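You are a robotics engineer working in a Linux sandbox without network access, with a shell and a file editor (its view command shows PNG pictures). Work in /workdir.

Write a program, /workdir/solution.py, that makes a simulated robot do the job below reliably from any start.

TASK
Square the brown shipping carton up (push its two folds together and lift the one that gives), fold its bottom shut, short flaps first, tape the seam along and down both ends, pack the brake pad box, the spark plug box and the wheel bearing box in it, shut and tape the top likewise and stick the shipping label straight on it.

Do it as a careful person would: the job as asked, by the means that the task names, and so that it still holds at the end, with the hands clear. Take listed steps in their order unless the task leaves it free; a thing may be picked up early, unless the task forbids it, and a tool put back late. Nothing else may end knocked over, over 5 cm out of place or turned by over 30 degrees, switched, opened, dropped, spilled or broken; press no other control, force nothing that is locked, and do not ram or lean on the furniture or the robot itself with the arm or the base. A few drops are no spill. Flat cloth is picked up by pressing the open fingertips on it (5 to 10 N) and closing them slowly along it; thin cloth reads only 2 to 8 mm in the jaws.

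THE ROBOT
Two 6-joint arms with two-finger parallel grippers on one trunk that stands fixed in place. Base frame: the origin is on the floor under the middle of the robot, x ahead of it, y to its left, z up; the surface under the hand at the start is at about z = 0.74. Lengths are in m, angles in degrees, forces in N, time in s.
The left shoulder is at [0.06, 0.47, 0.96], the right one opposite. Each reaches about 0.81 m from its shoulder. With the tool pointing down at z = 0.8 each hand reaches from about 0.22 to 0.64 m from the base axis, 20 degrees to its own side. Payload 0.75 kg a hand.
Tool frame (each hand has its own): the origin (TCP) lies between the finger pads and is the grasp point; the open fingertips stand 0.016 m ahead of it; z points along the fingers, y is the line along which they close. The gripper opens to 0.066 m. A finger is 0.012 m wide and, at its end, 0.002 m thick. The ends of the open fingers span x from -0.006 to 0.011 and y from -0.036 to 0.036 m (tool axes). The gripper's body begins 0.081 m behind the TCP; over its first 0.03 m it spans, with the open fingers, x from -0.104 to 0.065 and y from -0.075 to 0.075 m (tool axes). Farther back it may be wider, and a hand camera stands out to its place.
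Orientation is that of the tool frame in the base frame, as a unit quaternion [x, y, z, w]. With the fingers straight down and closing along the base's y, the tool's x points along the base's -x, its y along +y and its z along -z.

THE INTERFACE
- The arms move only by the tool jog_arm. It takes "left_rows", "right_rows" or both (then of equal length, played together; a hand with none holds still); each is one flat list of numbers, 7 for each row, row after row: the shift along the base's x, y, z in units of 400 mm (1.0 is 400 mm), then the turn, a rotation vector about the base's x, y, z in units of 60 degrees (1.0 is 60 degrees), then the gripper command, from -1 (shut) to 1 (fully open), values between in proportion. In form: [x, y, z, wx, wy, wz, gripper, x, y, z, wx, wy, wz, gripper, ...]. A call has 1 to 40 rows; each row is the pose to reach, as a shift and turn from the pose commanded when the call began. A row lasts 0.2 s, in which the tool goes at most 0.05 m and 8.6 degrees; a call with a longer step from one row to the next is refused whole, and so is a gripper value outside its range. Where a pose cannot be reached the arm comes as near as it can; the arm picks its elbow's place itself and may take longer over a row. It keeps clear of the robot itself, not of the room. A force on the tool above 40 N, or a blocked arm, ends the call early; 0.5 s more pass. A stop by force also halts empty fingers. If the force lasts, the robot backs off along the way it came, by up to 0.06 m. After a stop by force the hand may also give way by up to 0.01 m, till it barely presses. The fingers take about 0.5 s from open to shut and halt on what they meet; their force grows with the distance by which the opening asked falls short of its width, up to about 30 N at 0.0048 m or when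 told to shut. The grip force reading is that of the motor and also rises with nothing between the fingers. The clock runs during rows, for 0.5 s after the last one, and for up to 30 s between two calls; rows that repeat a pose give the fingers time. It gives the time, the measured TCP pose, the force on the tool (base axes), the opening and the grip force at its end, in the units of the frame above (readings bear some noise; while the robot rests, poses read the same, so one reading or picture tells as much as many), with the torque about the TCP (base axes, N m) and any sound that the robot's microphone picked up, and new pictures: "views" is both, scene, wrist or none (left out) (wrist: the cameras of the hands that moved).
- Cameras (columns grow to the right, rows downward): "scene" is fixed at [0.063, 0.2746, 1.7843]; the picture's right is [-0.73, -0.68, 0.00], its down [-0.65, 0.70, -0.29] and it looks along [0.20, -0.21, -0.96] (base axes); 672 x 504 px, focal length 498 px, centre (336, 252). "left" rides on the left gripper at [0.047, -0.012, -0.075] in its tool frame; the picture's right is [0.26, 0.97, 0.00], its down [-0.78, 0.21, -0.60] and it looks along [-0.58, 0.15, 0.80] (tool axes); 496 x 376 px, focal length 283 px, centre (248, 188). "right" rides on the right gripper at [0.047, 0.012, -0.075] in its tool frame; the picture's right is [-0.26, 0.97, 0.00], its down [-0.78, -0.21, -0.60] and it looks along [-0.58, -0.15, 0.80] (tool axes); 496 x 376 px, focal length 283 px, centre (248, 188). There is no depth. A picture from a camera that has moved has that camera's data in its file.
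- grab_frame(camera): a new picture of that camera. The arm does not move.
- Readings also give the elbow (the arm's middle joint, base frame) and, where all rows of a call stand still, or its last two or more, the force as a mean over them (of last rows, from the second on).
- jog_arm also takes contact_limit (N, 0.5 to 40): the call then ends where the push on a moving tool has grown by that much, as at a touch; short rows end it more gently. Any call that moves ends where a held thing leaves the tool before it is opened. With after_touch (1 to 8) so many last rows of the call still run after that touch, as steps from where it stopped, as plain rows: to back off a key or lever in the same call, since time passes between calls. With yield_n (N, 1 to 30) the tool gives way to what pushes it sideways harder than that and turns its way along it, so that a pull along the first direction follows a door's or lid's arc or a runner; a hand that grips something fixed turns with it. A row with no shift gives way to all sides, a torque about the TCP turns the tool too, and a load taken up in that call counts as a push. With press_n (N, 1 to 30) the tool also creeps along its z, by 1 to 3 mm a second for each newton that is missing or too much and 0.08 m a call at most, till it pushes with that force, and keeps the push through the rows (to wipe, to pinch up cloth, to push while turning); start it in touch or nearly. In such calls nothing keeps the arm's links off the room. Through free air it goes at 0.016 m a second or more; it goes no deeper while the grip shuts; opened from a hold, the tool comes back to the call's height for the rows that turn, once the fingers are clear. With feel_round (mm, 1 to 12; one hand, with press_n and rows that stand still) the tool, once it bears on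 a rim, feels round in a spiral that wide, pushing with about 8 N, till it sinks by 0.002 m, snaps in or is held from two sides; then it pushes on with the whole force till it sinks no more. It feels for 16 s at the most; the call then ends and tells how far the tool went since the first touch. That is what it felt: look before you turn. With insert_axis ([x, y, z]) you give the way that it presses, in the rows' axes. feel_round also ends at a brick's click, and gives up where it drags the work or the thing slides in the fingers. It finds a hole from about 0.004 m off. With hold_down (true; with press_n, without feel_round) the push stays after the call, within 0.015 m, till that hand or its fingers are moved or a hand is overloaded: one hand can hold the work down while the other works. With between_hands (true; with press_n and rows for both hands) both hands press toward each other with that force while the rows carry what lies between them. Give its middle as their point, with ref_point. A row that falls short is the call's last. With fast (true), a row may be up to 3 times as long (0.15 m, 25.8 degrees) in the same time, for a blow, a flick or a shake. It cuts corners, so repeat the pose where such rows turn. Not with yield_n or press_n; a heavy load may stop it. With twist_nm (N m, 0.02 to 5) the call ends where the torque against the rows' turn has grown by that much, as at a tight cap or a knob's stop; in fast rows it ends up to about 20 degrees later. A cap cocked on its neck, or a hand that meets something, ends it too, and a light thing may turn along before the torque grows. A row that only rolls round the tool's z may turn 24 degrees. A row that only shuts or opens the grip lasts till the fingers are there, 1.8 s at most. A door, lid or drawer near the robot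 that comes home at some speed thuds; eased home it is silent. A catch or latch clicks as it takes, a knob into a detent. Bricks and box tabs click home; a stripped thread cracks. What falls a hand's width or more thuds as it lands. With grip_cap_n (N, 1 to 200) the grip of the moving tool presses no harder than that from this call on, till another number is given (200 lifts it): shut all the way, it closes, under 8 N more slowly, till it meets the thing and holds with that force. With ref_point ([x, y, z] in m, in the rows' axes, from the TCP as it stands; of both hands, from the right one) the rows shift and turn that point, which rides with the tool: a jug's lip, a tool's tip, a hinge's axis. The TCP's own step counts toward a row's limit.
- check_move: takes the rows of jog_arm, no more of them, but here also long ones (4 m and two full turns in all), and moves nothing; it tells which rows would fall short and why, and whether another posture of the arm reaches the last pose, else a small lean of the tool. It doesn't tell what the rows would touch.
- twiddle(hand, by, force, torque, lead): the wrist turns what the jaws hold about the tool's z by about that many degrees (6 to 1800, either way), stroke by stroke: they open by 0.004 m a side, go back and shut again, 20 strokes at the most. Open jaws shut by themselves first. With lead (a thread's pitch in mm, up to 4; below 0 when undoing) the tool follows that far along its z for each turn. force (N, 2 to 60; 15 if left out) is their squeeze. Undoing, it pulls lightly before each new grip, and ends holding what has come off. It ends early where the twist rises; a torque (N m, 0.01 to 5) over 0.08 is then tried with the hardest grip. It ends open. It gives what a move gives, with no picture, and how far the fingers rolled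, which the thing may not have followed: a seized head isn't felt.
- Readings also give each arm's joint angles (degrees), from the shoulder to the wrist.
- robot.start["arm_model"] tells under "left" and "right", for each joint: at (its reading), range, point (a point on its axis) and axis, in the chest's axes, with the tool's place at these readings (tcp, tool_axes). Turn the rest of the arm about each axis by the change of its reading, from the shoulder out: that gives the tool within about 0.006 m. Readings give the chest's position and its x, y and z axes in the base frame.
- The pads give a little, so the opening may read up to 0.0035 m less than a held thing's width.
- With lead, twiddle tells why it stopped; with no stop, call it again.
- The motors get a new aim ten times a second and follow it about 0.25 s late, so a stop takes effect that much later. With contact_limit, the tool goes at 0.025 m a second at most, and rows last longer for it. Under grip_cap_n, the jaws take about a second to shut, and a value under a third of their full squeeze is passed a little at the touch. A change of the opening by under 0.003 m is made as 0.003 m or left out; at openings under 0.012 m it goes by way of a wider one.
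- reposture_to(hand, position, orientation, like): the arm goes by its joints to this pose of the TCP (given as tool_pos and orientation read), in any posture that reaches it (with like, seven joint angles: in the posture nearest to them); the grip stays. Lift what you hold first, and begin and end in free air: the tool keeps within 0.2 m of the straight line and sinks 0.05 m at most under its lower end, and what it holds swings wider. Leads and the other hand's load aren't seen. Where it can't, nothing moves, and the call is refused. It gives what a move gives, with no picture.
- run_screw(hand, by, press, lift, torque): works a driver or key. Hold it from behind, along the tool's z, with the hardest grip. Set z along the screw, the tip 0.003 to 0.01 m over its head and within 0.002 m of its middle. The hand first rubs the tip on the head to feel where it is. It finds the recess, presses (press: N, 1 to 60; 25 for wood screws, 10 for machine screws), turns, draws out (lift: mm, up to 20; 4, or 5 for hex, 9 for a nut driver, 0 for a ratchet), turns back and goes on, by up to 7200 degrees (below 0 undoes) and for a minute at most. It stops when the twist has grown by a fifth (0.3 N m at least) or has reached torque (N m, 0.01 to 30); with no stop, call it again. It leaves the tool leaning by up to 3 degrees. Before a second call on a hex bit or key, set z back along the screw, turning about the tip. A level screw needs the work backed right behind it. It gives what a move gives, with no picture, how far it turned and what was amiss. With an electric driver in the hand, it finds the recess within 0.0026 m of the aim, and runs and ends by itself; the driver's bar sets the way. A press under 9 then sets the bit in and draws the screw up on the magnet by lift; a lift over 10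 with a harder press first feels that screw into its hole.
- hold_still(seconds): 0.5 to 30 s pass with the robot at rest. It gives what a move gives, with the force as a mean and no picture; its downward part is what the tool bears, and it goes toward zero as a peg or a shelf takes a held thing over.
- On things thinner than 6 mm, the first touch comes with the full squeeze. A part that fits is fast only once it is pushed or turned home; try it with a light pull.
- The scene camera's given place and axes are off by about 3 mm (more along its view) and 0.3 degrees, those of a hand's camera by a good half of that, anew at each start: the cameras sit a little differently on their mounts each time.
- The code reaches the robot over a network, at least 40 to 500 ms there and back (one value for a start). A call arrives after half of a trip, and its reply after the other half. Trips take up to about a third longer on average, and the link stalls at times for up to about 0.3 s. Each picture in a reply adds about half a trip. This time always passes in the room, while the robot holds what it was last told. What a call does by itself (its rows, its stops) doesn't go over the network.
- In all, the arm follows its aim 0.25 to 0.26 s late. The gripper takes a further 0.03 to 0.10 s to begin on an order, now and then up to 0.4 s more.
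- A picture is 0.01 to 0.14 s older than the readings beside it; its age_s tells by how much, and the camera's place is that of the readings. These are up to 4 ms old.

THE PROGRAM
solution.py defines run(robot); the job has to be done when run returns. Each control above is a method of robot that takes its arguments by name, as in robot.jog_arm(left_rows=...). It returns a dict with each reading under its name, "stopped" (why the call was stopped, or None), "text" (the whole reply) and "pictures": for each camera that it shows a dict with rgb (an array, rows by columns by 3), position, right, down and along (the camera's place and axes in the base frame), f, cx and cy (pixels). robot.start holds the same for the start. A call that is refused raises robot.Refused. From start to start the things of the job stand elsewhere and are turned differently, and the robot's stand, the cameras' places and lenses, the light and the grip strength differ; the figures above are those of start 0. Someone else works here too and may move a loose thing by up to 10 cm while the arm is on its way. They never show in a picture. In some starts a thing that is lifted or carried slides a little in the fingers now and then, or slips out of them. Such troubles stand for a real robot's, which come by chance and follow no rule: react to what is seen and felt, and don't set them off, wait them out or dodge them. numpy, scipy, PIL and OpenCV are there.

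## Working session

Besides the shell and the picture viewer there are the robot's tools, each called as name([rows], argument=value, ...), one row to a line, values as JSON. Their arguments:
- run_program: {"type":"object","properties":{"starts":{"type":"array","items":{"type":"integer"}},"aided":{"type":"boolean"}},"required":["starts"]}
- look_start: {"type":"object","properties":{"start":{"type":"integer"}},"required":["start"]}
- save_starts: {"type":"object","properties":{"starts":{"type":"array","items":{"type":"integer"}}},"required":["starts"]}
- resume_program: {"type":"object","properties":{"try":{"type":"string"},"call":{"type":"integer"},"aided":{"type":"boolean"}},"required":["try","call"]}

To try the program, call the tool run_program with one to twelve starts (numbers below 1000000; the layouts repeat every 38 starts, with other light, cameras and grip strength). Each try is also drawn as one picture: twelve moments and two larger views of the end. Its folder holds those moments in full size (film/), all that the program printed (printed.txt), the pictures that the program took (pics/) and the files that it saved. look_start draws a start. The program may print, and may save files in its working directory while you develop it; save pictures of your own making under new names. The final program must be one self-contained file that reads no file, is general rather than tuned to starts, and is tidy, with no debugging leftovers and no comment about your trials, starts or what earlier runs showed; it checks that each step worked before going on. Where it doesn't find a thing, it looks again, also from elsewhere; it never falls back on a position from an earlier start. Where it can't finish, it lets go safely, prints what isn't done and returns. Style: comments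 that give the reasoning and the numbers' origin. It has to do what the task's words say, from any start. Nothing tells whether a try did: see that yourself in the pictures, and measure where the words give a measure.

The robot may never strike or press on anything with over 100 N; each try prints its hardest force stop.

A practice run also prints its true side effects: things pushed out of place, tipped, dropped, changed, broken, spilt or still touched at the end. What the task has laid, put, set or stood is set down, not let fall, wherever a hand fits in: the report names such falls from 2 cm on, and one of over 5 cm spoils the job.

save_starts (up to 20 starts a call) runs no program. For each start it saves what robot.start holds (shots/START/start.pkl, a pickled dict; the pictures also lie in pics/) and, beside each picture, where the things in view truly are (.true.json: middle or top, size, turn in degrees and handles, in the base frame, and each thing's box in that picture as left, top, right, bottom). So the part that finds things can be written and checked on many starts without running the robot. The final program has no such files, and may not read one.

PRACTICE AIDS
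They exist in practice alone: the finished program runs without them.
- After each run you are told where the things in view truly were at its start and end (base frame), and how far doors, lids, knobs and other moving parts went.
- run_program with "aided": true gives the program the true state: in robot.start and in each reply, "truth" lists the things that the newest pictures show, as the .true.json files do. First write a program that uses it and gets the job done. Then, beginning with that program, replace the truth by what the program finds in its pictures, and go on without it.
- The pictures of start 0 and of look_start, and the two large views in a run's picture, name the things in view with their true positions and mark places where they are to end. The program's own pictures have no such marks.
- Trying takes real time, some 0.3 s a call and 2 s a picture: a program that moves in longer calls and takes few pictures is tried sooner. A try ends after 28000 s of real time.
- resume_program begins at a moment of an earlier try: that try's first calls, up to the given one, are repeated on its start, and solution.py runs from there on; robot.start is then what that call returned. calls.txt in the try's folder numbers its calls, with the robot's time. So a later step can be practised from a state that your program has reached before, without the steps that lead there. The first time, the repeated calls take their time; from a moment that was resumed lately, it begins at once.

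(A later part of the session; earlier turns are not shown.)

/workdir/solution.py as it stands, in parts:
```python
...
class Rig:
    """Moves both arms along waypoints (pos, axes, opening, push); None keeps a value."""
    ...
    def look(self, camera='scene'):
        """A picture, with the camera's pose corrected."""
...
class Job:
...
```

View /tmp/tapes120.png

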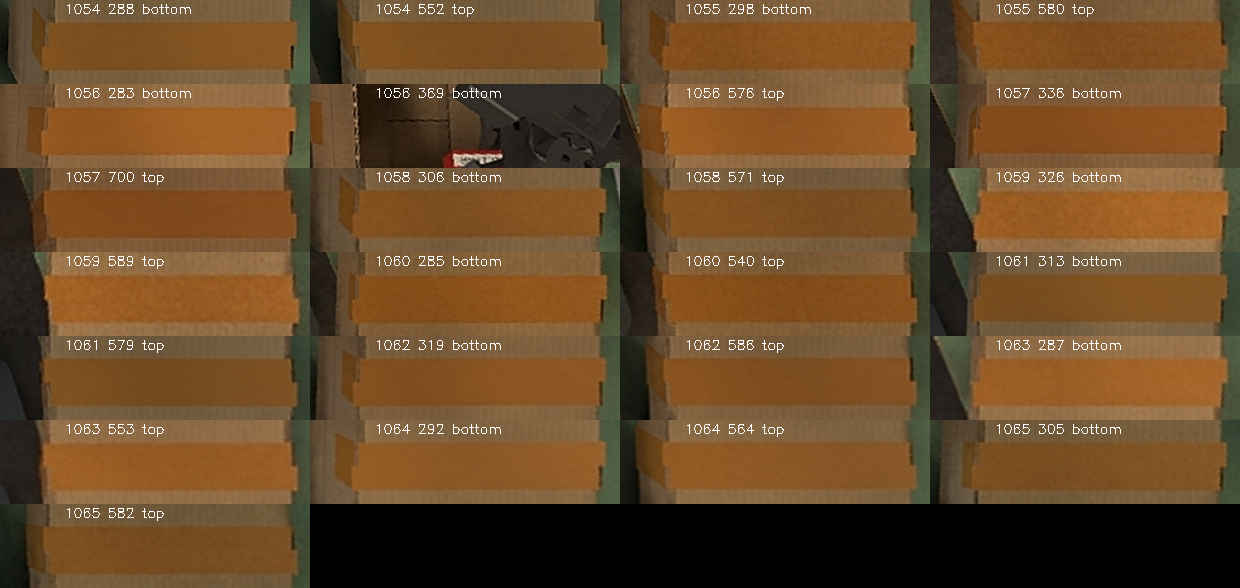

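View /tmp/ends120.png

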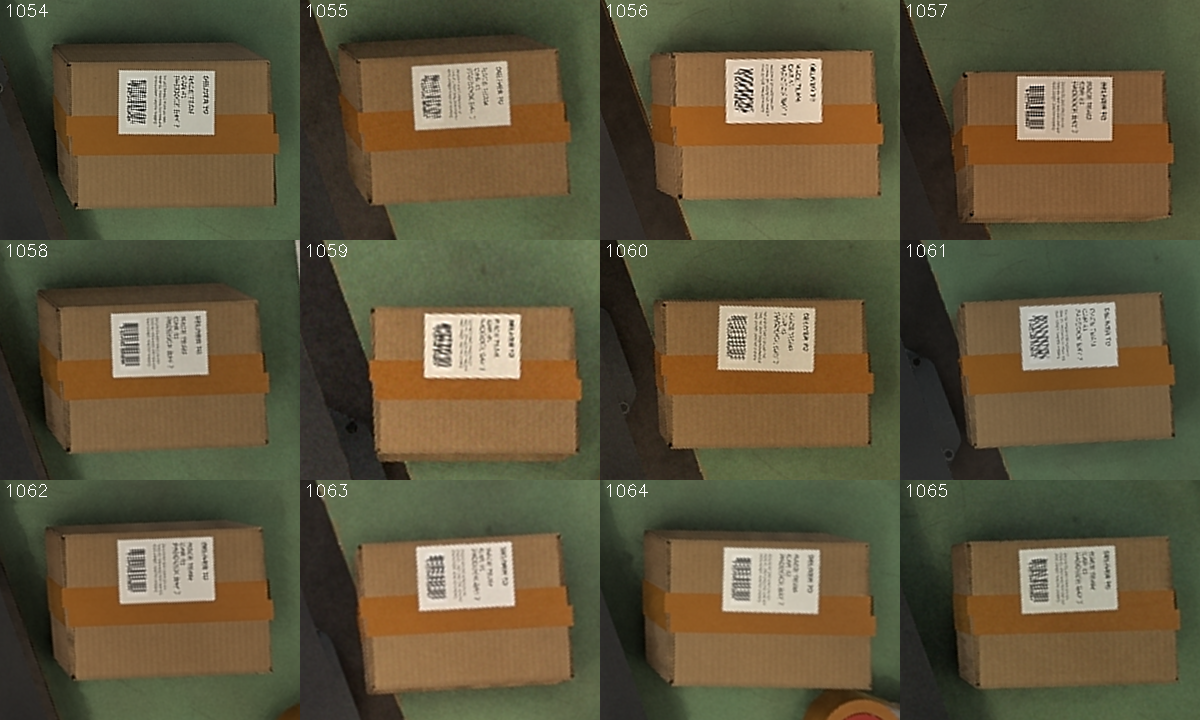

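```bash
cd /workdir && ls runs | tail -14; d=$(ls -d runs/120*1057*); ls $d; cat $d/printed.txt; grep -n -i "force\b\|above 40\|overload\|stopped" $d/calls.txt | cut -c1-260 | head -30
```

```text
119_start35
119_start37
120_start1054
120_start1055
120_start1056
120_start1057
120_start1058
120_start1059
120_start1060
120_start1061
120_start1062
120_start1063
120_start1064
120_start1065
calls.txt
film
film.png
pics
printed.txt
solution.py
Trying to fold the bottom's short flaps: a hand does not get to its place.
Trying to let go: stopped in row 2 (right hand): the force on the tool passed its limit at 41 N (the readings are from after the stop); the commanded pose is now the measured one.
Trying to put the gun down: stopped in row 2 (right hand): the force on the tool passed its limit at 40 N (the readings are from after the stop); the commanded pose is now the measured one.
Trying to put the gun down: stopped in row 2 (right hand): the force on the tool passed its limit at 45 N (the readings are from after the stop); the commanded pose is now the measured one.
Trying to pack the wheel bearing box: it is not where it was seen.
All done.
```

```bash
cd /workdir && grep -n "def return_gun" -A75 src/p4_job.py; grep -n "def set_down" -A45 src/p1_arms.py
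```

```text
539:    def return_gun(self):
540-        rig, hand, grip, axes = self.rig, self.right, self.gun_home(0, 0, GUN_MIDDLE + GUN_GRIP[2]), rot(Z, self.gun_home.yaw) @ GUN_SEAT
541-        rig.travel({hand: (grip, axes)}, 0.32, 0.06)
542-        rig.place({hand: hand.over(grip, axes, 0.03)}, speed=0.1)
543-        hand.unload()
544-        rig.set_down(lambda height: {hand: (grip + height * Z, axes)}, (0.007, 0.002, -0.003))
545-        rig.grip(hand, OPEN)
546-        self.gun_away = False
547-        rig.hoist(hand, 0.2)
548-
549-    def tidy_gun(self):
550-        """For when it has slipped out of the hand on its way back."""
551-        if self.gun_away:
552-            self.take_gun()
553-            self.return_gun()
554-            self.park()
555-
556-    def tape_seam(self):
557-        """A strip that has gone wrong is taped over when this is tried again."""
558-        strip = Strip(self, self.find_carton(RESTING, SHUT))
559-        self.take_gun()
560-        try:
561-            strip.lay()
562-        finally:
563-            strip.withdraw()
564-        self.recover()
565-        self.check('returned', 'scene', 'gun')  # DEBUG
566-        carton, top = self.find_carton(SHUT), self.hinge + BOARD
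567-        self.show_tape(self.view)  # DEBUG
568-        if taped(self.view, carton, -0.112, 0.112, top) < 0.97:
569-            raise Trouble('the tape does not cover the seam')
570-
571-    # -------------------------------------------------------------- packing
572-
573-    def grasp_for(self, name, box, carton):
574-        """The most room that can be left round the hand, and the grip's spot and shift along the box for that."""
575-        length, width, _ = BOXES[name]
576-        arm, obstacles, choices = self.nearer_arm(box), self.obstacles(name) + PLATFORM + [carton], []
577-        for turn in range(0, 360, 90 if length == width else 180):
578-            for shift in (0, -0.012, 0.012):
579-                spot = box.moved(0, 0, turn).moved(shift)
580-                poses = [(spot(0, 0, TABLE + height), tilt(spot.yaw, 0), min(width + 0.016, OPEN)) for height in (0.024, 0.05, 0.08, 0.14)]
581-                room = clearance(np.vstack([hand_points(*pose) for pose in poses]), obstacles)
582-                twist = abs(wrap(spot.yaw - azimuth(box.centre - arm.shoulder)))
583-                choices.append((min(room, 0.012) - 0.2 * abs(shift) - twist * 1e-5 - (twist > 160), room, spot, shift))
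584-        return max(choices, key=lambda c: c[0])[1:]
585-
586-    def slide_box(self, name, carton, room_at):
587-        """Draw a box to where it has or leaves more room, with the fingertips on its top."""
588-        rig, box, (length, width, height) = self.rig, self.things[name], BOXES[name]
589-        arm, obstacles = self.nearer_arm(box), self.obstacles(name) + PLATFORM + [carton]
590-
591-        def on_top(spot, above=0.0, newtons=0):
592-            """Near the platform, the hand leans away from it as far as the pads still grip."""
593-            axes = rot(Y, np.interp(box.centre[0], [0.25, 0.29], [11, 0])) @ tilt(spot.yaw, 0)
594-            return (*at(spot(0, 0, TABLE + height + above), axes), 0.0, -newtons * Z)
595-
596-        def room(spot):
597-            return (min(clearance(hand_points(*on_top(spot)), obstacles), 0.015) - 0.1 * np.linalg.norm(spot.centre - box.centre)
598-                    - 1e-5 * abs(wrap(spot.yaw - azimuth(box.centre - arm.shoulder))))
599-
600-        def merit(shift):
601-            path = np.vstack([cuboid(Spot(box.centre + f * shift, box.yaw), length, width, TABLE, TABLE) for f in (0.3, 0.6, 1)])
602-            return (min(room_at(Spot(box.centre + shift, box.yaw)), 0.02) + 2 * min(clearance(path, obstacles), 0.005)
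603-                    + min(path[:, 0].min() - self.edge, 0) - 0.05 * np.linalg.norm(shift))
604-
605-        press = max((box.moved(along * length, across * width, turn) for along in (0, -0.2, 0.2) for across in (0, -0.2, 0.2)
606-                     for turn in range(0, 360, 30)), key=room)
607-        shift = max((distance * heading(a) for distance in (0.025, 0.05) for a in range(0, 360, 30)), key=merit)
608-        goal = Spot(press.centre + shift, press.yaw)
609-        print('slide box', box, press, np.round(shift, 3), room(press), merit(shift))  # DEBUG
610-        rig.travel({arm: on_top(press, 0.2)})
611-        rig.place({arm: on_top(press, 0.02)})
612-        rig.move({arm: [on_top(press), on_top(press, 0, 4), on_top(goal, 0, 4), on_top(goal), on_top(goal, 0.02)]}, speed=0.03, touching=True)
613-        self.rise(1.0, arm)
614-
417:    def set_down(self, poses, heights):
418-        """Go down through poses(height) till the hands stay behind, as the table bears their load. Gives the last height."""
419-        def lag():
420-            return np.mean([arm.lag()[2] for arm in poses(0)])
421-
422-        hanging = lag()
423-        for height in heights:
424-            self.move(poses(height), speed=0.02, touching=True)
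425-            print('set down', height, round(1000 * (lag() - hanging)), [np.round(a.force) for a in poses(0)])  # DEBUG
426-            if lag() < hanging - 0.004:
427-                break
428-        return height
429-
430-    def grip(self, arm, opening, newtons=200):
431-        self.move({arm: (None, None, opening)}, touching=True, wait=6 if newtons < 200 else 4, grip_cap_n=newtons)
432-
433-    def wait(self, seconds):
434-        self.note(self.robot.hold_still(seconds=seconds))
435-
436-    def look(self, camera='scene'):
437-        """A picture, with the camera's pose corrected."""
438-        picture = self.robot.grab_frame(camera=camera)['pictures'][camera]
439-        eye, axes = np.array(picture['position'], float), np.array([picture[k] for k in ('right', 'down', 'along')], float)
440-        if camera == 'scene':
441-            eye += self.scene_error
442-        else:
443-            arm = getattr(self, camera)
444-            eye, axes = arm.carried(eye, axes, arm.joints - arm.errors, arm.errors)
445-        return {**picture, 'position': eye, 'right': axes[0], 'down': axes[1], 'along': axes[2]}
```

```bash
cd /workdir && d=runs/120_start1057; sed -n 1,5p $d/calls.txt | cut -c1-300; wc -l $d/calls.txt; ls $d/pics | grep png | tr '\n' ' '; echo; sed -n 250,320p $d/calls.txt | cut -c1-200
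```

```text
1 8.0 s jog_arm
2 8.1 s grab_frame
3 9.5 s grab_frame
4 15.6 s jog_arm
5 16.7 s hold_still
692 runs/120_start1057/calls.txt
000_left.png 000_right.png 000_scene.png 003_scene.png 004_scene.png 008_left.png 013_left.png 018_left.png 023_left.png 030_right.png 035_right.png 040_right.png 045_right.png 049_scene.png 050_scene.png 051_scene.png 054_scene.png 065_scene.png 068_scene.png 079_scene.png 087_scene.png 088_scene.png 090_scene.png 133_scene.png 134_scene.png 137_scene.png 153_scene.png 154_scene.png 156_scene.png 166_scene.png 169_scene.png 180_scene.png 181_scene.png 184_scene.png 194_scene.png 197_scene.png 211_scene.png 213_scene.png 232_scene.png 233_scene.png 237_right.png 238_right.png 256_scene.png 263_left.png 266_left.png 276_left.png 279_left.png 298_left.png 301_left.png 336_scene.png 337_scene.png 341_right.png 342_right.png 364_scene.png 368_right.png 369_right.png 395_scene.png 399_right.png 400_right.png 424_scene.png 427_scene.png 440_scene.png 443_scene.png 456_scene.png 457_scene.png 458_scene.png 462_left.png 473_scene.png 490_scene.png 491_scene.png 496_left.png 507_scene.png 523_scene.png 524_scene.png 528_right.png 533_scene.png 538_right.png 547_scene.png 564_scene.png 565_scene.png 568_scene.png 580_scene.png 582_scene.png 600_scene.png 601_scene.png 605_right.png 606_right.png 625_scene.png 633_left.png 635_left.png 645_left.png 647_left.png 665_left.png 667_left.png 700_scene.png 701_scene.png 706_left.png 732_scene.png 
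250 608.6 s jog_arm
251 610.5 s jog_arm
252 613.2 s jog_arm
253 615.7 s jog_arm
254 617.6 s jog_arm
255 618.7 s jog_arm
256 619.7 s jog_arm
257 620.8 s jog_arm
258 621.8 s jog_arm
259 623.3 s jog_arm
260 630.8 s jog_arm
261 633.6 s jog_arm
262 641.2 s jog_arm
263 644.5 s jog_arm
264 645.3 s jog_arm
265 646.2 s jog_arm
266 646.4 s grab_frame
267 647.7 s jog_arm
268 648.5 s jog_arm
269 648.7 s grab_frame
270 650.3 s jog_arm
271 651.1 s jog_arm
272 652.4 s jog_arm
273 653.2 s jog_arm
274 654.1 s jog_arm
275 655.2 s jog_arm
276 656.3 s jog_arm
277 657.3 s jog_arm
278 658.4 s jog_arm
279 659.5 s jog_arm
280 661.1 s jog_arm
281 662.8 s jog_arm
282 665.3 s jog_arm
283 668.8 s jog_arm
284 672.0 s jog_arm
285 680.3 s jog_arm
286 683.1 s jog_arm
287 684.9 s jog_arm
288 685.8 s jog_arm
289 694.8 s jog_arm
290 701.0 s jog_arm
291 709.1 s jog_arm
292 712.9 s jog_arm
293 714.0 s jog_arm
294 715.8 s jog_arm
295 716.9 s jog_arm
296 718.2 s jog_arm
297 719.9 s jog_arm
298 721.1 s jog_arm
299 723.6 s jog_arm
300 732.5 s jog_arm
301 735.2 s jog_arm
302 735.3 s grab_frame
303 735.8 s grab_frame
304 745.2 s jog_arm
305 748.3 s jog_arm
306 750.0 s jog_arm
307 750.1 s grab_frame
308 750.4 s grab_frame
309 751.8 s jog_arm
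310 752.7 s jog_arm
311 755.2 s jog_arm
312 756.1 s jog_arm
313 757.0 s jog_arm
314 758.9 s jog_arm
315 760.9 s jog_arm
316 764.6 s jog_arm
317 769.2 s jog_arm
318 772.9 s jog_arm
319 773.9 s jog_arm
320 774.8 s jog_arm
```

```bash
cd /workdir && grep -n "def recover" -B3 -A50 src/p4_job.py; grep -n "def attempt" -A30 src/p4_job.py; grep -n "def withdraw" -A40 src/p4_job.py
```

```text
36-        if away:
37-            self.rig.travel(away)
38-
39:    def recover(self):
40-        for _ in range(3):
41-            try:
42-                return self.let_go()
43-            except (Trouble, self.rig.robot.Refused) as trouble:
44-                print(f'Trying to let go: {trouble}.')
45-
46-    def let_go(self):
47-        """After trouble: back away from whatever the hands touch, and put down what they hold."""
48-        rig, left, right = self.rig, self.left, self.right
49-        for arm in self.arms:
50-            if arm.width < 0.004 and arm.holding != 'label':
51-                arm.unload()
52-        empty = [arm for arm in self.arms if not arm.holding and arm.pos[2] < 1.04]
53-        rig.move({arm: [(arm.pos, arm.axes, min(arm.width + 0.025, OPEN), np.zeros(3)), (arm.pos, None)] for arm in empty}, touching=True, wait=3)
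54-        rig.move({arm: (arm.pos - 0.025 * arm.axes[:, 2] + 0.005 * Z, None) for arm in empty}, speed=0.05)
55-        self.rise(TABLE + 0.32)
56-        if right.holding == 'gun':
57-            self.return_gun()
58-        for arm in self.arms:
59-            if arm.holding in BOXES:
60-                grip, axes = self.taken_from[arm.holding]
61-                rig.travel({arm: (grip + 0.06 * Z, axes)}, 0.18, 0)
62-                arm.unload()
63-                rig.lower(arm, (grip, axes))
64-                rig.grip(arm, OPEN)
65-                self.rise(TABLE + 0.25, arm)
66-        left.holding = None
67-        self.park()
68-
69-    def nearer_arm(self, spot):
70-        return self.left if spot.centre[1] > 0 else self.right
71-
72-    def obstacles(self, *but):
73-        return [block for name, spot in self.things.items() if name not in but for block in blocks(name, spot)]
74-
75-    # -------------------------------------------------------------- looking
76-
77-    def scene(self):
78-        """A picture of the table with the arms out of the way."""
79-        self.park()
80-        self.view = View(self.rig.look())
81-        return self.view
82-
83-    def confirm(self, carton):
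84-        """If someone has moved the carton while the hands were on their way, the table shows where card was."""
85-        grid = carton, *[np.arange(-0.3, 0.3, 0.004)] * 2, TABLE
86-        card = self.view.plan(self.view.mask('card') * (self.view.tone[..., 2] > -0.9), *grid)
87-        now = View(self.rig.look())
88-        bared = ndimage.binary_erosion((card > 0.7) & (now.plan(now.mask('table'), *grid) > 0.7))
89-        print('bared', bared.sum())  # DEBUG
908:    def withdraw(self):
909-        """From wherever the hands are. The carton is held till the gun is off it."""
910-        rig, left, right, carton = self.rig, self.left, self.right, self.carton
911-        along, _, height = (right.point() - self.off - carton(0, 0, self.top)) @ carton.axes
912-        back = 0.03 * np.sign(along) * (abs(along) > 0.11 and height < 0.01) * carton.u
913-        lift = max(0.05 - height, 0) * Z
914-        rig.move({right: [(right.pos, None, None, np.zeros(3)), (right.pos + back, None), (right.pos + back + lift, None)]},
915-                 speed=0.05, touching=True)
916-        rig.move({left: [(left.pos, None, None, np.zeros(3)), (left.pos + 0.08 * Z, None)]}, speed=0.06)
917-        self.job.park(left)
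918-        rig.move({right: self.roller(max(along, -self.END), 0.1, 20)})
919-
920-    def far_wall(self):
921-        """The gun must not move back, or it tears the tape off; coming from below takes up the joints' slack."""
922-        end = self.END
923-        self.rig.move({self.right: [self.roller(end + 0.035, 0.03, 0), self.roller(end + 0.035, -0.064, 0)]}, speed=0.1)
924-        self.hover(end + 0.02, -0.048, 0)
925-        self.roll((end + 0.018, -0.047, 0))
926-        self.off[2] += max(self.right.lag()[2], 0)
927-        self.rig.heard.clear()
928-        for newtons, height in ((3, -0.047), (5, -0.045), (6.5, -0.043), (8, -0.04), (9, -0.036)):
929-            if 'rip' in self.roll((end, height, 0, -newtons), speed=0.02, wait=2):
930-                break
931-        else:
932-            raise Trouble('the tape does not take hold')
933-        self.roll((end, 0.0, 0, -np.clip(newtons + 1, 6, 8)), (end, 0.012, 0, -3), (end - 0.005, 0.03, 3))
934-        self.check_whole()
935-
936-    def seam(self):
937-        """At a rake of 9 degrees, the roller lies under the grip; at others, this load twists the handle in the jaws."""
938-        rig, left, right, carton = self.rig, self.left, self.right, self.carton
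939-
940-        def go(along):
941-            self.aside += 0.001     # on average, the roller creeps to the right
942-            self.roll((along, 0.008, 9, -2, 9))
943-            self.check_whole()
944-            if right.lag()[2] > 0.015:
945-                raise Trouble('the roller has left the seam')
946-            self.feel(Z)
947-
948-        # The gun can swing to the right in the jaws, but not to the left, where it rests on the hand.
```

```bash
cd /workdir && d=runs/120_start1057; python - <<'E'
from PIL import Image, ImageDraw
d='/workdir/runs/120_start1057/pics/'
names=['233_scene','237_right','336_scene','341_right','364_scene','368_right','395_scene','399_right','424_scene']
W,H=448,336
m=Image.new('RGB',(W*3,H*3))
for i,n in enumerate(names):
    im=Image.open(d+n+'.png').convert('RGB').resize((W,H))
    ImageDraw.Draw(im).text((5,5),n,fill='white')
    m.paste(im,((i%3)*W,(i//3)*H))
m.save('/tmp/m.png')
E
grep -n "def take_gun" -A70 src/p4_job.py; grep -n "GUN_SEAT\|GUN_GRIP\|GUN_MIDDLE" src/p2_things.py src/p4_job.py | head
```

```text
481:    def take_gun(self):
482-        """The gun's weight may turn it in the jaws till its handle rests on the hand's body, with the hand leaning
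483-        some 50 degrees to it. The hand takes it leaning as far as the platform allows, so that it swings little.
484-        The wrist is all but straight here, so the hand goes up and down by the shoulder and elbow alone."""
485-        rig, hand, gun = self.rig, self.right, self.locate('gun')
486-        grip = gun(*GUN_GRIP[:2], GUN_MIDDLE + GUN_GRIP[2])
487-        axes = tilt(gun.yaw, np.interp(grip[0], [0.3, 0.375], [17, 38]), 180)
488-        rig.travel({hand: (grip, axes)}, 0.2, 0.055)
489-        side = upper_side(View(rig.look('right')), gun)
490-        if side in ('edge', 'plate') and self.gun_home:
491-            self.turn_gun_over(gun, side == 'edge')
492-            raise Trouble('the gun had to be turned the right way up first')
493-        shift, turn = self.look_closely(hand, lambda view: view.mask('red'), gun_bodies(*gun.centre[:2], gun.yaw), grip)
494-        grip, axes = grip + shift, rot(Z, turn) @ axes
495-        rig.place({hand: hand.over(grip, axes, 0.04)}, speed=0.1)
496-        rig.lower(hand, (grip, axes))
497-        rig.grip(hand, 0)
498-        if abs(hand.width - 0.022) > 0.004:
499-            raise Trouble('the hand missed the handle')
500-        self.gun_home = self.gun_home or Spot(np.maximum(grip[:2], [0.362, -1]), gun.yaw + turn)      # nearer, the hand meets the platform
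501-        hand.holding, self.gun_away = 'gun', True
502-        rig.move({hand: (*hand.over(grip, axes, 0.06), None, 3 * Z)}, speed=0.05, touching=True)
503-        hand.push = np.zeros(3)
504-        self.seat, hand.contact = GUN_SEAT, GUN_SEAT.T @ (GUN_ROLLER - GUN_GRIP)
505-        hand.load, hand.load_at = GUN_WEIGHT, GUN_SEAT.T @ (0.03 * X - GUN_GRIP)
506-        rig.hoist(hand, 0.26)
507-
508-    def turn_gun_over(self, gun, on_edge):
509-        """A gun that has slipped out of the hand may land on its hub or its edge, with the end of its handle on
510-        the table. Lifted by that end it swings down, and it is laid out again the other way, in its own place."""
511-        rig, hand, width = self.rig, self.right, 0.028 if on_edge else 0.022
512-        handle = cuboid(gun.moved(-0.089, -0.017), 0.128, width, TABLE + 0.002, TABLE + 0.03)
513-        grip = gun(GUN_END, GUN_GRIP[1], TABLE + 0.021)
514-        rig.travel({hand: (grip, tilt(gun.yaw, 0, 180))}, 0.12)
515-        shift, turn = self.look_closely(hand, lambda view: view.mask('red'), [handle], grip)
516-        grip, axes = grip + shift, tilt(gun.yaw + turn, 0, 180)
517-        rig.place({hand: (grip + 0.04 * Z, axes, width + 0.022)}, speed=0.1)
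518-        rig.lower(hand, (grip, axes))
519-        rig.grip(hand, 0)
520-        self.check('gripped', 'scene', 'gun')  # DEBUG
521-        rig.move({hand: (gun(0, GUN_GRIP[1], TABLE + 0.35), None)}, speed=0.08)
522-        self.check('hanging', 'scene', 'gun')  # DEBUG
523-        if hand.width < 0.01:
524-            raise Trouble('the hand has lost the handle')
525-
526-        def over(along, height, lean, roll=0):
527-            home = self.gun_home
528-            return home(GUN_END - GUN_GRIP[0] + along, 0, GUN_MIDDLE + height), rot(home.u, roll) @ tilt(home.yaw, lean)
529-
530-        # Leaning the hand swings it past the plumb line. Its head then stays put while the hand comes down round it.
531-        way = [over(0.16, 0.32, 0), over(0.16, 0.32, 40), over(0.16, 0.28, 40), over(0.08, 0.245, 40), over(0, 0.18, 20), over(0, 0.05, 0)]
532-        grip, axes = over(0, 0.02, 0, 55) if on_edge else over(0, 0.005, 0)
533-        rig.travel({hand: way})
534-        rig.move({hand: way + [(grip, axes)]}, speed=0.06, turn=25, touching=True)
535-        self.check('laid', 'scene', 'gun')  # DEBUG
536-        rig.grip(hand, OPEN)
537-        rig.move({hand: (grip - 0.08 * axes[:, 2], None)}, speed=0.05)
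538-
539-    def return_gun(self):
540-        rig, hand, grip, axes = self.rig, self.right, self.gun_home(0, 0, GUN_MIDDLE + GUN_GRIP[2]), rot(Z, self.gun_home.yaw) @ GUN_SEAT
541-        rig.travel({hand: (grip, axes)}, 0.32, 0.06)
542-        rig.place({hand: hand.over(grip, axes, 0.03)}, speed=0.1)
543-        hand.unload()
544-        rig.set_down(lambda height: {hand: (grip + height * Z, axes)}, (0.007, 0.002, -0.003))
545-        rig.grip(hand, OPEN)
546-        self.gun_away = False
547-        rig.hoist(hand, 0.2)
548-
549-    def tidy_gun(self):
550-        """For when it has slipped out of the hand on its way back."""
551-        if self.gun_away:
src/p2_things.py:16:GUN_MIDDLE, GUN_END = TABLE + 0.029, -0.13      # the height of its handle, and a grip 23 mm from that one's end
src/p2_things.py:17:GUN_GRIP, GUN_ROLLER, GUN_WEIGHT = np.array([-0.042, -0.017, -0.005]), np.array([0.1415, -0.0485, 0]), 3.3
src/p2_things.py:100:    top = 2 * GUN_MIDDLE - TABLE
src/p2_things.py:101:    return [Block(spot.moved(-0.089, -0.017), 0.128, 0.024, GUN_MIDDLE + 0.013), Block(spot.moved(0.12, -0.03), 0.07, 0.066, top)] + [
src/p4_job.py:5:GUN_SEAT = tilt(0, 44, 180)     # the hand's orientation in the gun's frame, to within 10 degrees
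src/p4_job.py:486:        grip = gun(*GUN_GRIP[:2], GUN_MIDDLE + GUN_GRIP[2])
src/p4_job.py:504:        self.seat, hand.contact = GUN_SEAT, GUN_SEAT.T @ (GUN_ROLLER - GUN_GRIP)
src/p4_job.py:505:        hand.load, hand.load_at = GUN_WEIGHT, GUN_SEAT.T @ (0.03 * X - GUN_GRIP)
src/p4_job.py:513:        grip = gun(GUN_END, GUN_GRIP[1], TABLE + 0.021)
src/p4_job.py:521:        rig.move({hand: (gun(0, GUN_GRIP[1], TABLE + 0.35), None)}, speed=0.08)
```

View /tmp/m.png

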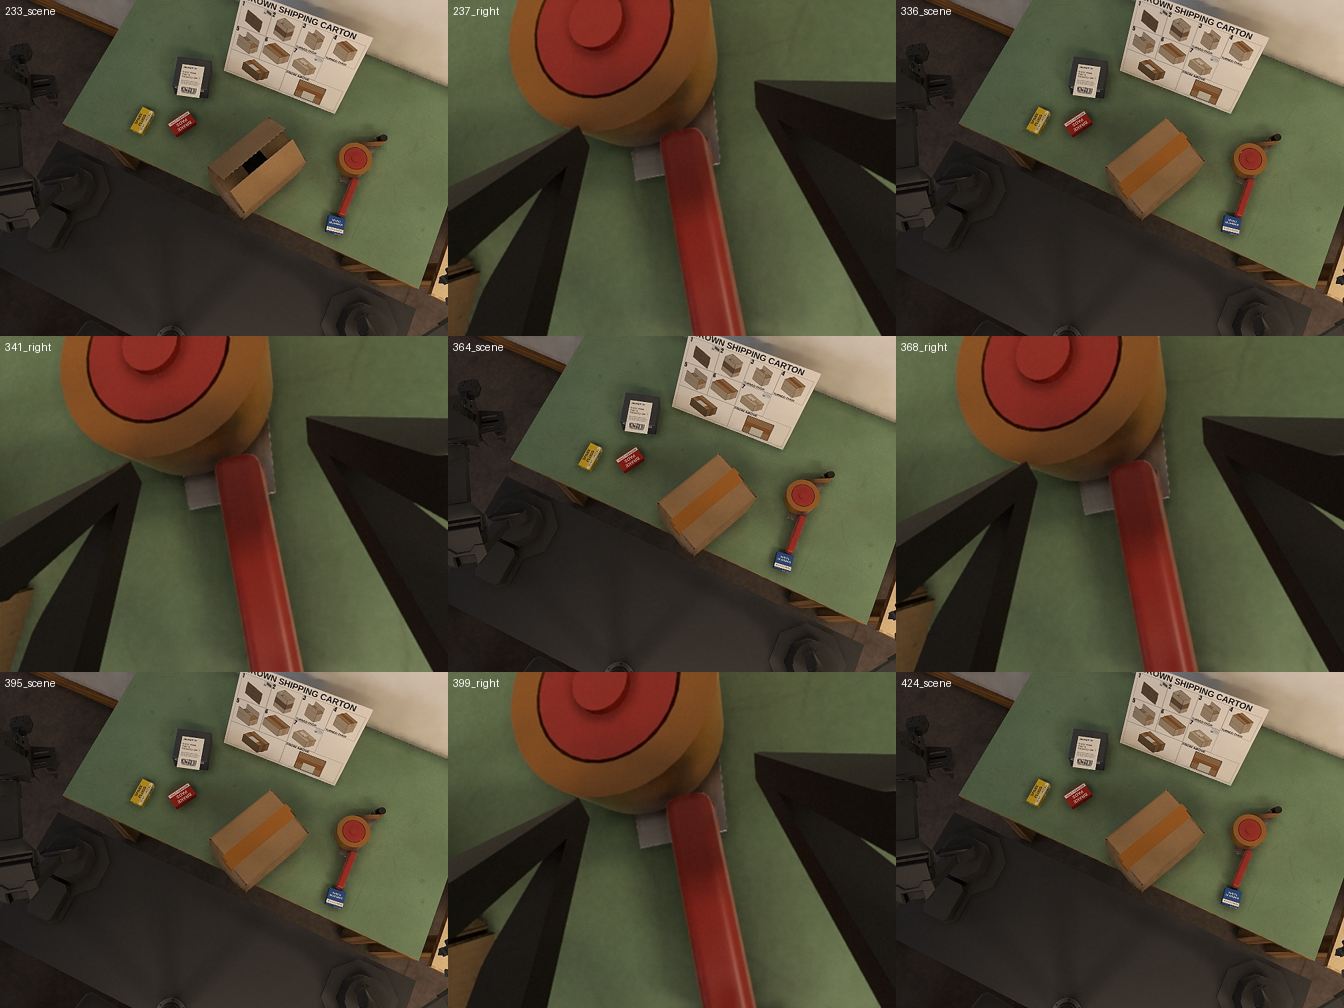

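```bash
cd /workdir && grep -n "    def move" -A62 src/p1_arms.py; grep -n "def note" -A25 src/p1_arms.py; grep -n "^def run" -B60 -A25 src/p4_job.py | tail -110
```

```text
304:    def move(self, paths, speed=0.15, turn=35.0, touching=False, wait=0, **options):
305-        if not paths:
306-            return
307-        paths = {a: [w] if isinstance(w, tuple) else list(w) for a, w in paths.items()}
308-        dense = {a: [] for a in paths}
309-        now = {a: (*a.aim, a.grip, a.push) for a in paths}
310-        for i in range(max(map(len, paths.values()))):
311-            goal = {a: tuple(old if new is None else np.asarray(new, float)
312-                             for old, new in zip(now[a], (*w[min(i, len(w) - 1)], None, None, None)))
313-                    for a, w in paths.items()}
314-            turns = {a: turn_between(now[a][1], goal[a][1]) for a in paths}
315-            seconds = max(max(np.linalg.norm(goal[a][0] - now[a][0]) / speed, np.linalg.norm(turns[a]) / turn,
316-                              np.linalg.norm(goal[a][3] - now[a][3]) / 15) for a in paths)
317-            count = max(1, math.ceil(seconds / 0.2 - 1e-6))
318-            for a in paths:
319-                for f in np.arange(1, count + 1) / count:
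320-                    pos, grip, push = (now[a][k] + f * (goal[a][k] - now[a][k]) for k in (0, 2, 3))
321-                    dense[a].append(a.within_reach(pos, turned(now[a][1], f * turns[a]), grip, push))
322-            now = goal
323-        self.play({a: a.steps(dense[a] + dense[a][-1:] * wait) for a in paths}, options)
324-        if not touching:
325-            for a in paths:
326-                a.learn()
327-
328-    def play(self, wanted, options, patience=4):
329-        clips()  # DEBUG
330-        steps, last = {a: [] for a in wanted}, {a: a.command for a in wanted}
331-        for row in zip(*wanted.values()):       # a row may be 0.05 m and 8.6 degrees long
332-            row = dict(zip(wanted, row))
333-            turns = {a: turn_between(last[a][1], row[a][1]) for a in row}
334-            count = max(math.ceil(max(np.linalg.norm(row[a][0] - last[a][0]) / 0.049,
335-                                      np.linalg.norm(turns[a]) / 8.5, 0.1)) for a in row)
336-            for a in row:
337-                steps[a] += [(last[a][0] + f * (row[a][0] - last[a][0]), turned(last[a][1], f * turns[a]), *row[a][2:])
338-                             for f in np.arange(1, count + 1) / count]
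339-            last = row
340-        total, first = len(next(iter(steps.values()))), 0
341-        while first < total:
342-            end = first + 1                     # a call takes 40 rows, and turns of under 180 degrees
343-            while end < min(total, first + 40) and all(
344-                    np.linalg.norm(turn_between(a.command[1], steps[a][end][1])) < 170 for a in steps):
345-                end += 1
346-            rows = {a.name + '_rows': [float(x) for pos, axes, grip, *_ in steps[a][first:end]
347-                                       for x in (*(pos - a.command[0]) / 0.4, *turn_between(a.command[1], axes) / 60,
348-                                                 np.clip(2 * grip / OPEN - 1, -1, 1))] for a in steps}
349-            reading = self.robot.jog_arm(**rows, **options)
350-            self.note(reading)
351-            short = re.search(r'(left|right) hand out of reach.*?row (\d+)(?:.*short by ([\d.]+) m)?', reading['text'])
352-            if short:
353-                end = first + int(short.group(2))
354-            for a in steps:
355-                pos, axes, a.grip, a.push, a.slack, a.aim = steps[a][end - 1]
356-                a.command = (pos, axes)
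357-            if reading['stopped']:
358-                for a in steps:
359-                    a.rebase()
360-                why = str(reading['stopped'])
361-                if 'left the tool' not in why:
362-                    raise Halted(why)
363-                for a in steps:
364-                    if a.holding and a.name + ' hand' in why:
365-                        a.unload()
366-                        raise Halted(why)
297:    def note(self, reading):
298-        for arm in self.arms:
299-            arm.read(reading)
300-        self.heard += re.findall(r'\w+', ' '.join(re.findall(r'heard: (.*)', reading['text'])))
301-        self.time = reading['time_s']  # DEBUG
302-        remark(reading)  # DEBUG
303-
304-    def move(self, paths, speed=0.15, turn=35.0, touching=False, wait=0, **options):
305-        if not paths:
306-            return
307-        paths = {a: [w] if isinstance(w, tuple) else list(w) for a, w in paths.items()}
308-        dense = {a: [] for a in paths}
309-        now = {a: (*a.aim, a.grip, a.push) for a in paths}
310-        for i in range(max(map(len, paths.values()))):
311-            goal = {a: tuple(old if new is None else np.asarray(new, float)
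312-                             for old, new in zip(now[a], (*w[min(i, len(w) - 1)], None, None, None)))
313-                    for a, w in paths.items()}
314-            turns = {a: turn_between(now[a][1], goal[a][1]) for a in paths}
315-            seconds = max(max(np.linalg.norm(goal[a][0] - now[a][0]) / speed, np.linalg.norm(turns[a]) / turn,
316-                              np.linalg.norm(goal[a][3] - now[a][3]) / 15) for a in paths)
317-            count = max(1, math.ceil(seconds / 0.2 - 1e-6))
318-            for a in paths:
319-                for f in np.arange(1, count + 1) / count:
320-                    pos, grip, push = (now[a][k] + f * (goal[a][k] - now[a][k]) for k in (0, 2, 3))
321-                    dense[a].append(a.within_reach(pos, turned(now[a][1], f * turns[a]), grip, push))
322-            now = goal
954-        for along in (0.085, 0.055):
955-            go(along)
956-            self.steer()
957-        rig.move({left: [self.astride(0), self.astride(0.045)]}, speed=0.05)
958-        rig.move({left: [self.beside(0.045), self.beside(0.002)]}, speed=0.06)
959-        rig.move({left: self.beside(0, 16)}, touching=True)
960-        for along in (0.0, -0.05, -0.085):
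961-            go(along)
962-        on_top = right.point()[2]
963-        for along in np.arange(-0.095, -0.15, -0.007):     # till it runs off the top, with its axis at -0.13
964-            self.roll((along, 0.007, 9, -1, 9))
965-            if right.point()[2] < on_top - 0.006:
966-                break
967-        self.feel(carton.u)
968-        self.off += (along + 0.13) * carton.u - 0.003 * carton.v
969-        self.aside = 0.0
970-        self.roll((-0.135, 0.014, 9))
971-        self.lean = 0
972-        self.roll((-0.152, 0.014, 30), (-0.16, 0.014, self.STEEP))
973-        self.check_whole()
974-
975-    def near_wall(self):
976-        """The wall's push twists the handle and prises the jaws apart by some 1.5 mm. For each of
977-        these, the roller sinks by 9 mm and swings as far to the right."""
978-        right, end, loose = self.right, self.END, self.right.width
979-
980-        def twist():
981-            return right.width - loose
982-
983-        for _ in range(3):
984-            for _ in range(2):
985-                self.sight_back(np.clip(0.005 - 9 * twist(), 0, 0.005))
986-            heard, height, newtons, sunk, laid = [], -0.006, 3, twist(), 0.0
987-            self.hover(-0.155, height, self.STEEP)
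988-            self.check_whole()
989-            while 'snap' not in heard and height - 9 * (twist() - sunk) > (-0.046 if laid > 0.028 else -0.058 if heard else -0.04):
990-                heard += self.roll((-end, height, self.STEEP, newtons))
991-                self.feel(self.carton.u)
992-                if self.rig.heard:
993-                    laid = 9 * (twist() - sunk) - height
994-                if newtons >= 5 or twist() > 0.0016:
995-                    height -= 0.008
996-                if twist() > 0.0022:
997-                    newtons = max(newtons - 1, 4)
998-                elif newtons < (5 if heard else 7):
999-                    newtons += 1
1000-            if heard:
1001-                break
1002-            self.roll((-end, height, self.STEEP), (-end - 0.025, height, self.STEEP), (-end - 0.025, 0.014, self.STEEP))
1003-        # Brought upright, the gun sets its blade on the tape, 25 mm behind the roller.
1004-        for rake in (self.STEEP, 54, 46, 38, 30):
1005-            if 'snap' in heard:
1006-                break
1007-            heard += self.roll((-end, height, rake, 5 if rake > 40 else 7.5))
1008-        self.roll((-end, height, rake), (-end - 0.03, height, 35))
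1009-        print('laid', laid)  # DEBUG
1010-        if laid < 0.028:        # at the last rip; the tape goes on for up to 26 mm more
1011-            raise Trouble('the tape does not reach down the near end')
1012-
1013-
1014:def run(robot):
1015-    """Each step begins by looking at how things stand, so it can simply be tried again."""
1016-    job = Job(robot)
1017-    steps = job.steps()
1018-    for done, (what, step) in enumerate(steps):
1019-        print('=====', what, job.rig.time)  # DEBUG
1020-        for _ in range(6):
1021-            try:
1022-                step()
1023-                break
1024-            except (Trouble, robot.Refused, ValueError) as trouble:     # the last, from a fit that has nothing to go by
1025-                print(f'Trying to {what}: {trouble}.')
1026-                job.check('trouble', 'scene', 'box', 'gun', 'ship')  # DEBUG
1027-                job.recover()
1028-        else:
1029-            print('Not done: ' + '; '.join(what for what, _ in steps[done:]) + '.')
1030-            return
1031-    print('All done.')
```

```bash
cd /workdir && cat src/mk.sh src/final.sh; ls src; cat src/dbg.py | head -80; grep -n "BOXES =" -A3 src/p2_things.py
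```

```text
#!/bin/bash
# mk.sh main.py : debug build
cd /workdir/src; cat p1_arms.py dbg.py p2_things.py $(ls p3_*.py 2>/dev/null) p4_job.py dbg_eyes.py "$@" > ../solution.py; python -m py_compile ../solution.py
#!/bin/bash
# the final build: no debugging lines
cd /workdir/src; cat head.py p1_arms.py p2_things.py p3_eyes.py p4_job.py | grep -v '# DEBUG$' > ../solution.py; python -m py_compile ../solution.py
dbg.py
dbg_eyes.py
final.sh
head.py
mk.sh
p1_arms.py
p2_things.py
p3_eyes.py
p4_job.py

# ---- debug helpers
import pickle, traceback
np.set_printoptions(linewidth=200, suppress=True, precision=4)
CLIPS = []; SHOTS = []; DATA = []
def clips():
    if CLIPS:
        c = max(CLIPS, key=lambda c: np.abs(c[1] - c[2]).max())
        if np.abs(c[1] - c[2]).max() > 12: print('CLIP', len(CLIPS), c[0][0], c[1][3:].astype(int), c[2][3:].astype(int))
        CLIPS.clear()
HEARD = []
def remark(r):
    HEARD.extend(w[0] for w in re.findall(r'\w+', ' '.join(re.findall(r'heard: (.*)', r['text']))))
    rem = [l for l in r['text'].split('\n') if l and not l.startswith(('left_', 'right_', 'chest', 'time_s', 'left joints', 'right joints', 'stops so far', 'heard: rip', 'heard: snap'))]
    if rem: print('REMARK', r['time_s'], rem)
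def short_names(r):
    return {t['name'].replace('brown shipping carton', 'C').replace(' flap', '').replace('bottom', 'bot').replace('C ', ''): t for t in r.get('truth', [])}
def truth(rig, cam='scene'):
    r = rig.robot.grab_frame(camera=cam); SHOTS.append((cam, np.asarray(r['pictures'][cam]['position']).tolist(), int(np.asarray(r['pictures'][cam]['rgb'], int).sum()), r.get('truth')))
    return short_names(r)
def corner(T):
    for k, f in (('left wall', 0), ('right wall', 0), ('back wall', 1)):
        if k in T: return 180 - T[k]['now'] if f else T[k]['now']
def state(rig, cam='scene', names=(), T=None):
    T = T or truth(rig, cam); c = T.get('C', {})
    print('  t', rig.time, 'ang', corner(T), c.get('centre'), 'yaw', c.get('yaw'), 'tilt', c.get('tilt'), {k: round(v['now']) for k, v in sorted(T.items()) if k.endswith(('top', 'bot')) and abs(v['now']) > 2},
          [(k[:5], v.get('centre'), v.get('yaw'), v.get('tilt')) for k, v in T.items() if any(n in k for n in names)] or '')
    return T
def show(*arms):
    for a in arms: print(' ', a.name[0], 'lag', np.round(a.lag() * 1000).astype(int), 'F', np.round(a.force).astype(int), 'at', np.round(a.point(), 3), 'q', np.round(a.joints).astype(int), end='')
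    print()
def resumed(rig):
    for a in rig.arms:
        if rig.robot.start[a.name + '_grasp_force'] > 8: a.grip = 0
def guarded(f):
    def run(robot):
        try: f(robot)
        except Exception: print(traceback.format_exc()[-900:])
        pickle.dump(SHOTS, open('truths.pkl', 'wb')); pickle.dump(DATA, open('data.pkl', 'wb')); print('\n' * 3 + ' ' * 3000)
    return run
_look = Rig.look
def look(self, camera='scene'):
    real, box = self.robot, []
    self.robot = type('R', (), {'grab_frame': staticmethod(lambda **k: box.append(real.grab_frame(**k)) or box[0])})
    try: p = _look(self, camera)
    finally: self.robot = real
    self.last = {**box[0], 'pictures': {camera: p}}; return p
Rig.look = look
11:BOXES = {'brake pad box': (0.082, 0.052, 0.030), 'spark plug box': (0.088, 0.044, 0.024),
12-         'wheel bearing box': (0.054, 0.054, 0.024)}
13-FLAT_SPAN, FLAT_DEPTH = HALF_LONG + HALF_WIDE, WALL / 2 + FLAP     # half its size while it lies flat
14-LABEL, FEEDER, FEEDER_BEHIND = (0.114, 0.076), (0.118, 0.120, 0.075), 0.026
```

```bash
cd /workdir && cp keep/final_120.py solution.py && cat >> solution.py <<'E'


# ---- probe
import traceback
np.set_printoptions(linewidth=200, suppress=True, precision=3)
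_note, _ret, LOUD = Rig.note, Job.return_gun, []
def note(self, r):
    _note(self, r)
    if LOUD:
        st = [f.name for f in traceback.extract_stack()]
        print(st[st.index('return_gun') + 1] if 'return_gun' in st else '', r['time_s'], 'p', r['right_tool_pos'], 'F', r['right_wrist_force'], 'M', r['right_moment'], 'w', r['right_width'], 'q', np.round(r['right_joint angles']).astype(int), 'STOP' if r['stopped'] else '')
Rig.note = note
class Done(BaseException): pass
def ret(self):
    LOUD.append(1)
    try: _ret(self)
    except Trouble:
        self.rig.look(); self.rig.look('right'); raise
    finally: LOUD.clear()
Job.return_gun = ret
_tidy = Job.tidy_gun
def tidy(self):
    _tidy(self); raise Done()
Job.tidy_gun = tidy
_run = run
def run(robot):
    try: _run(robot)
    except Done: pass
E
python -m py_compile solution.py
```

```text
(no output)
```

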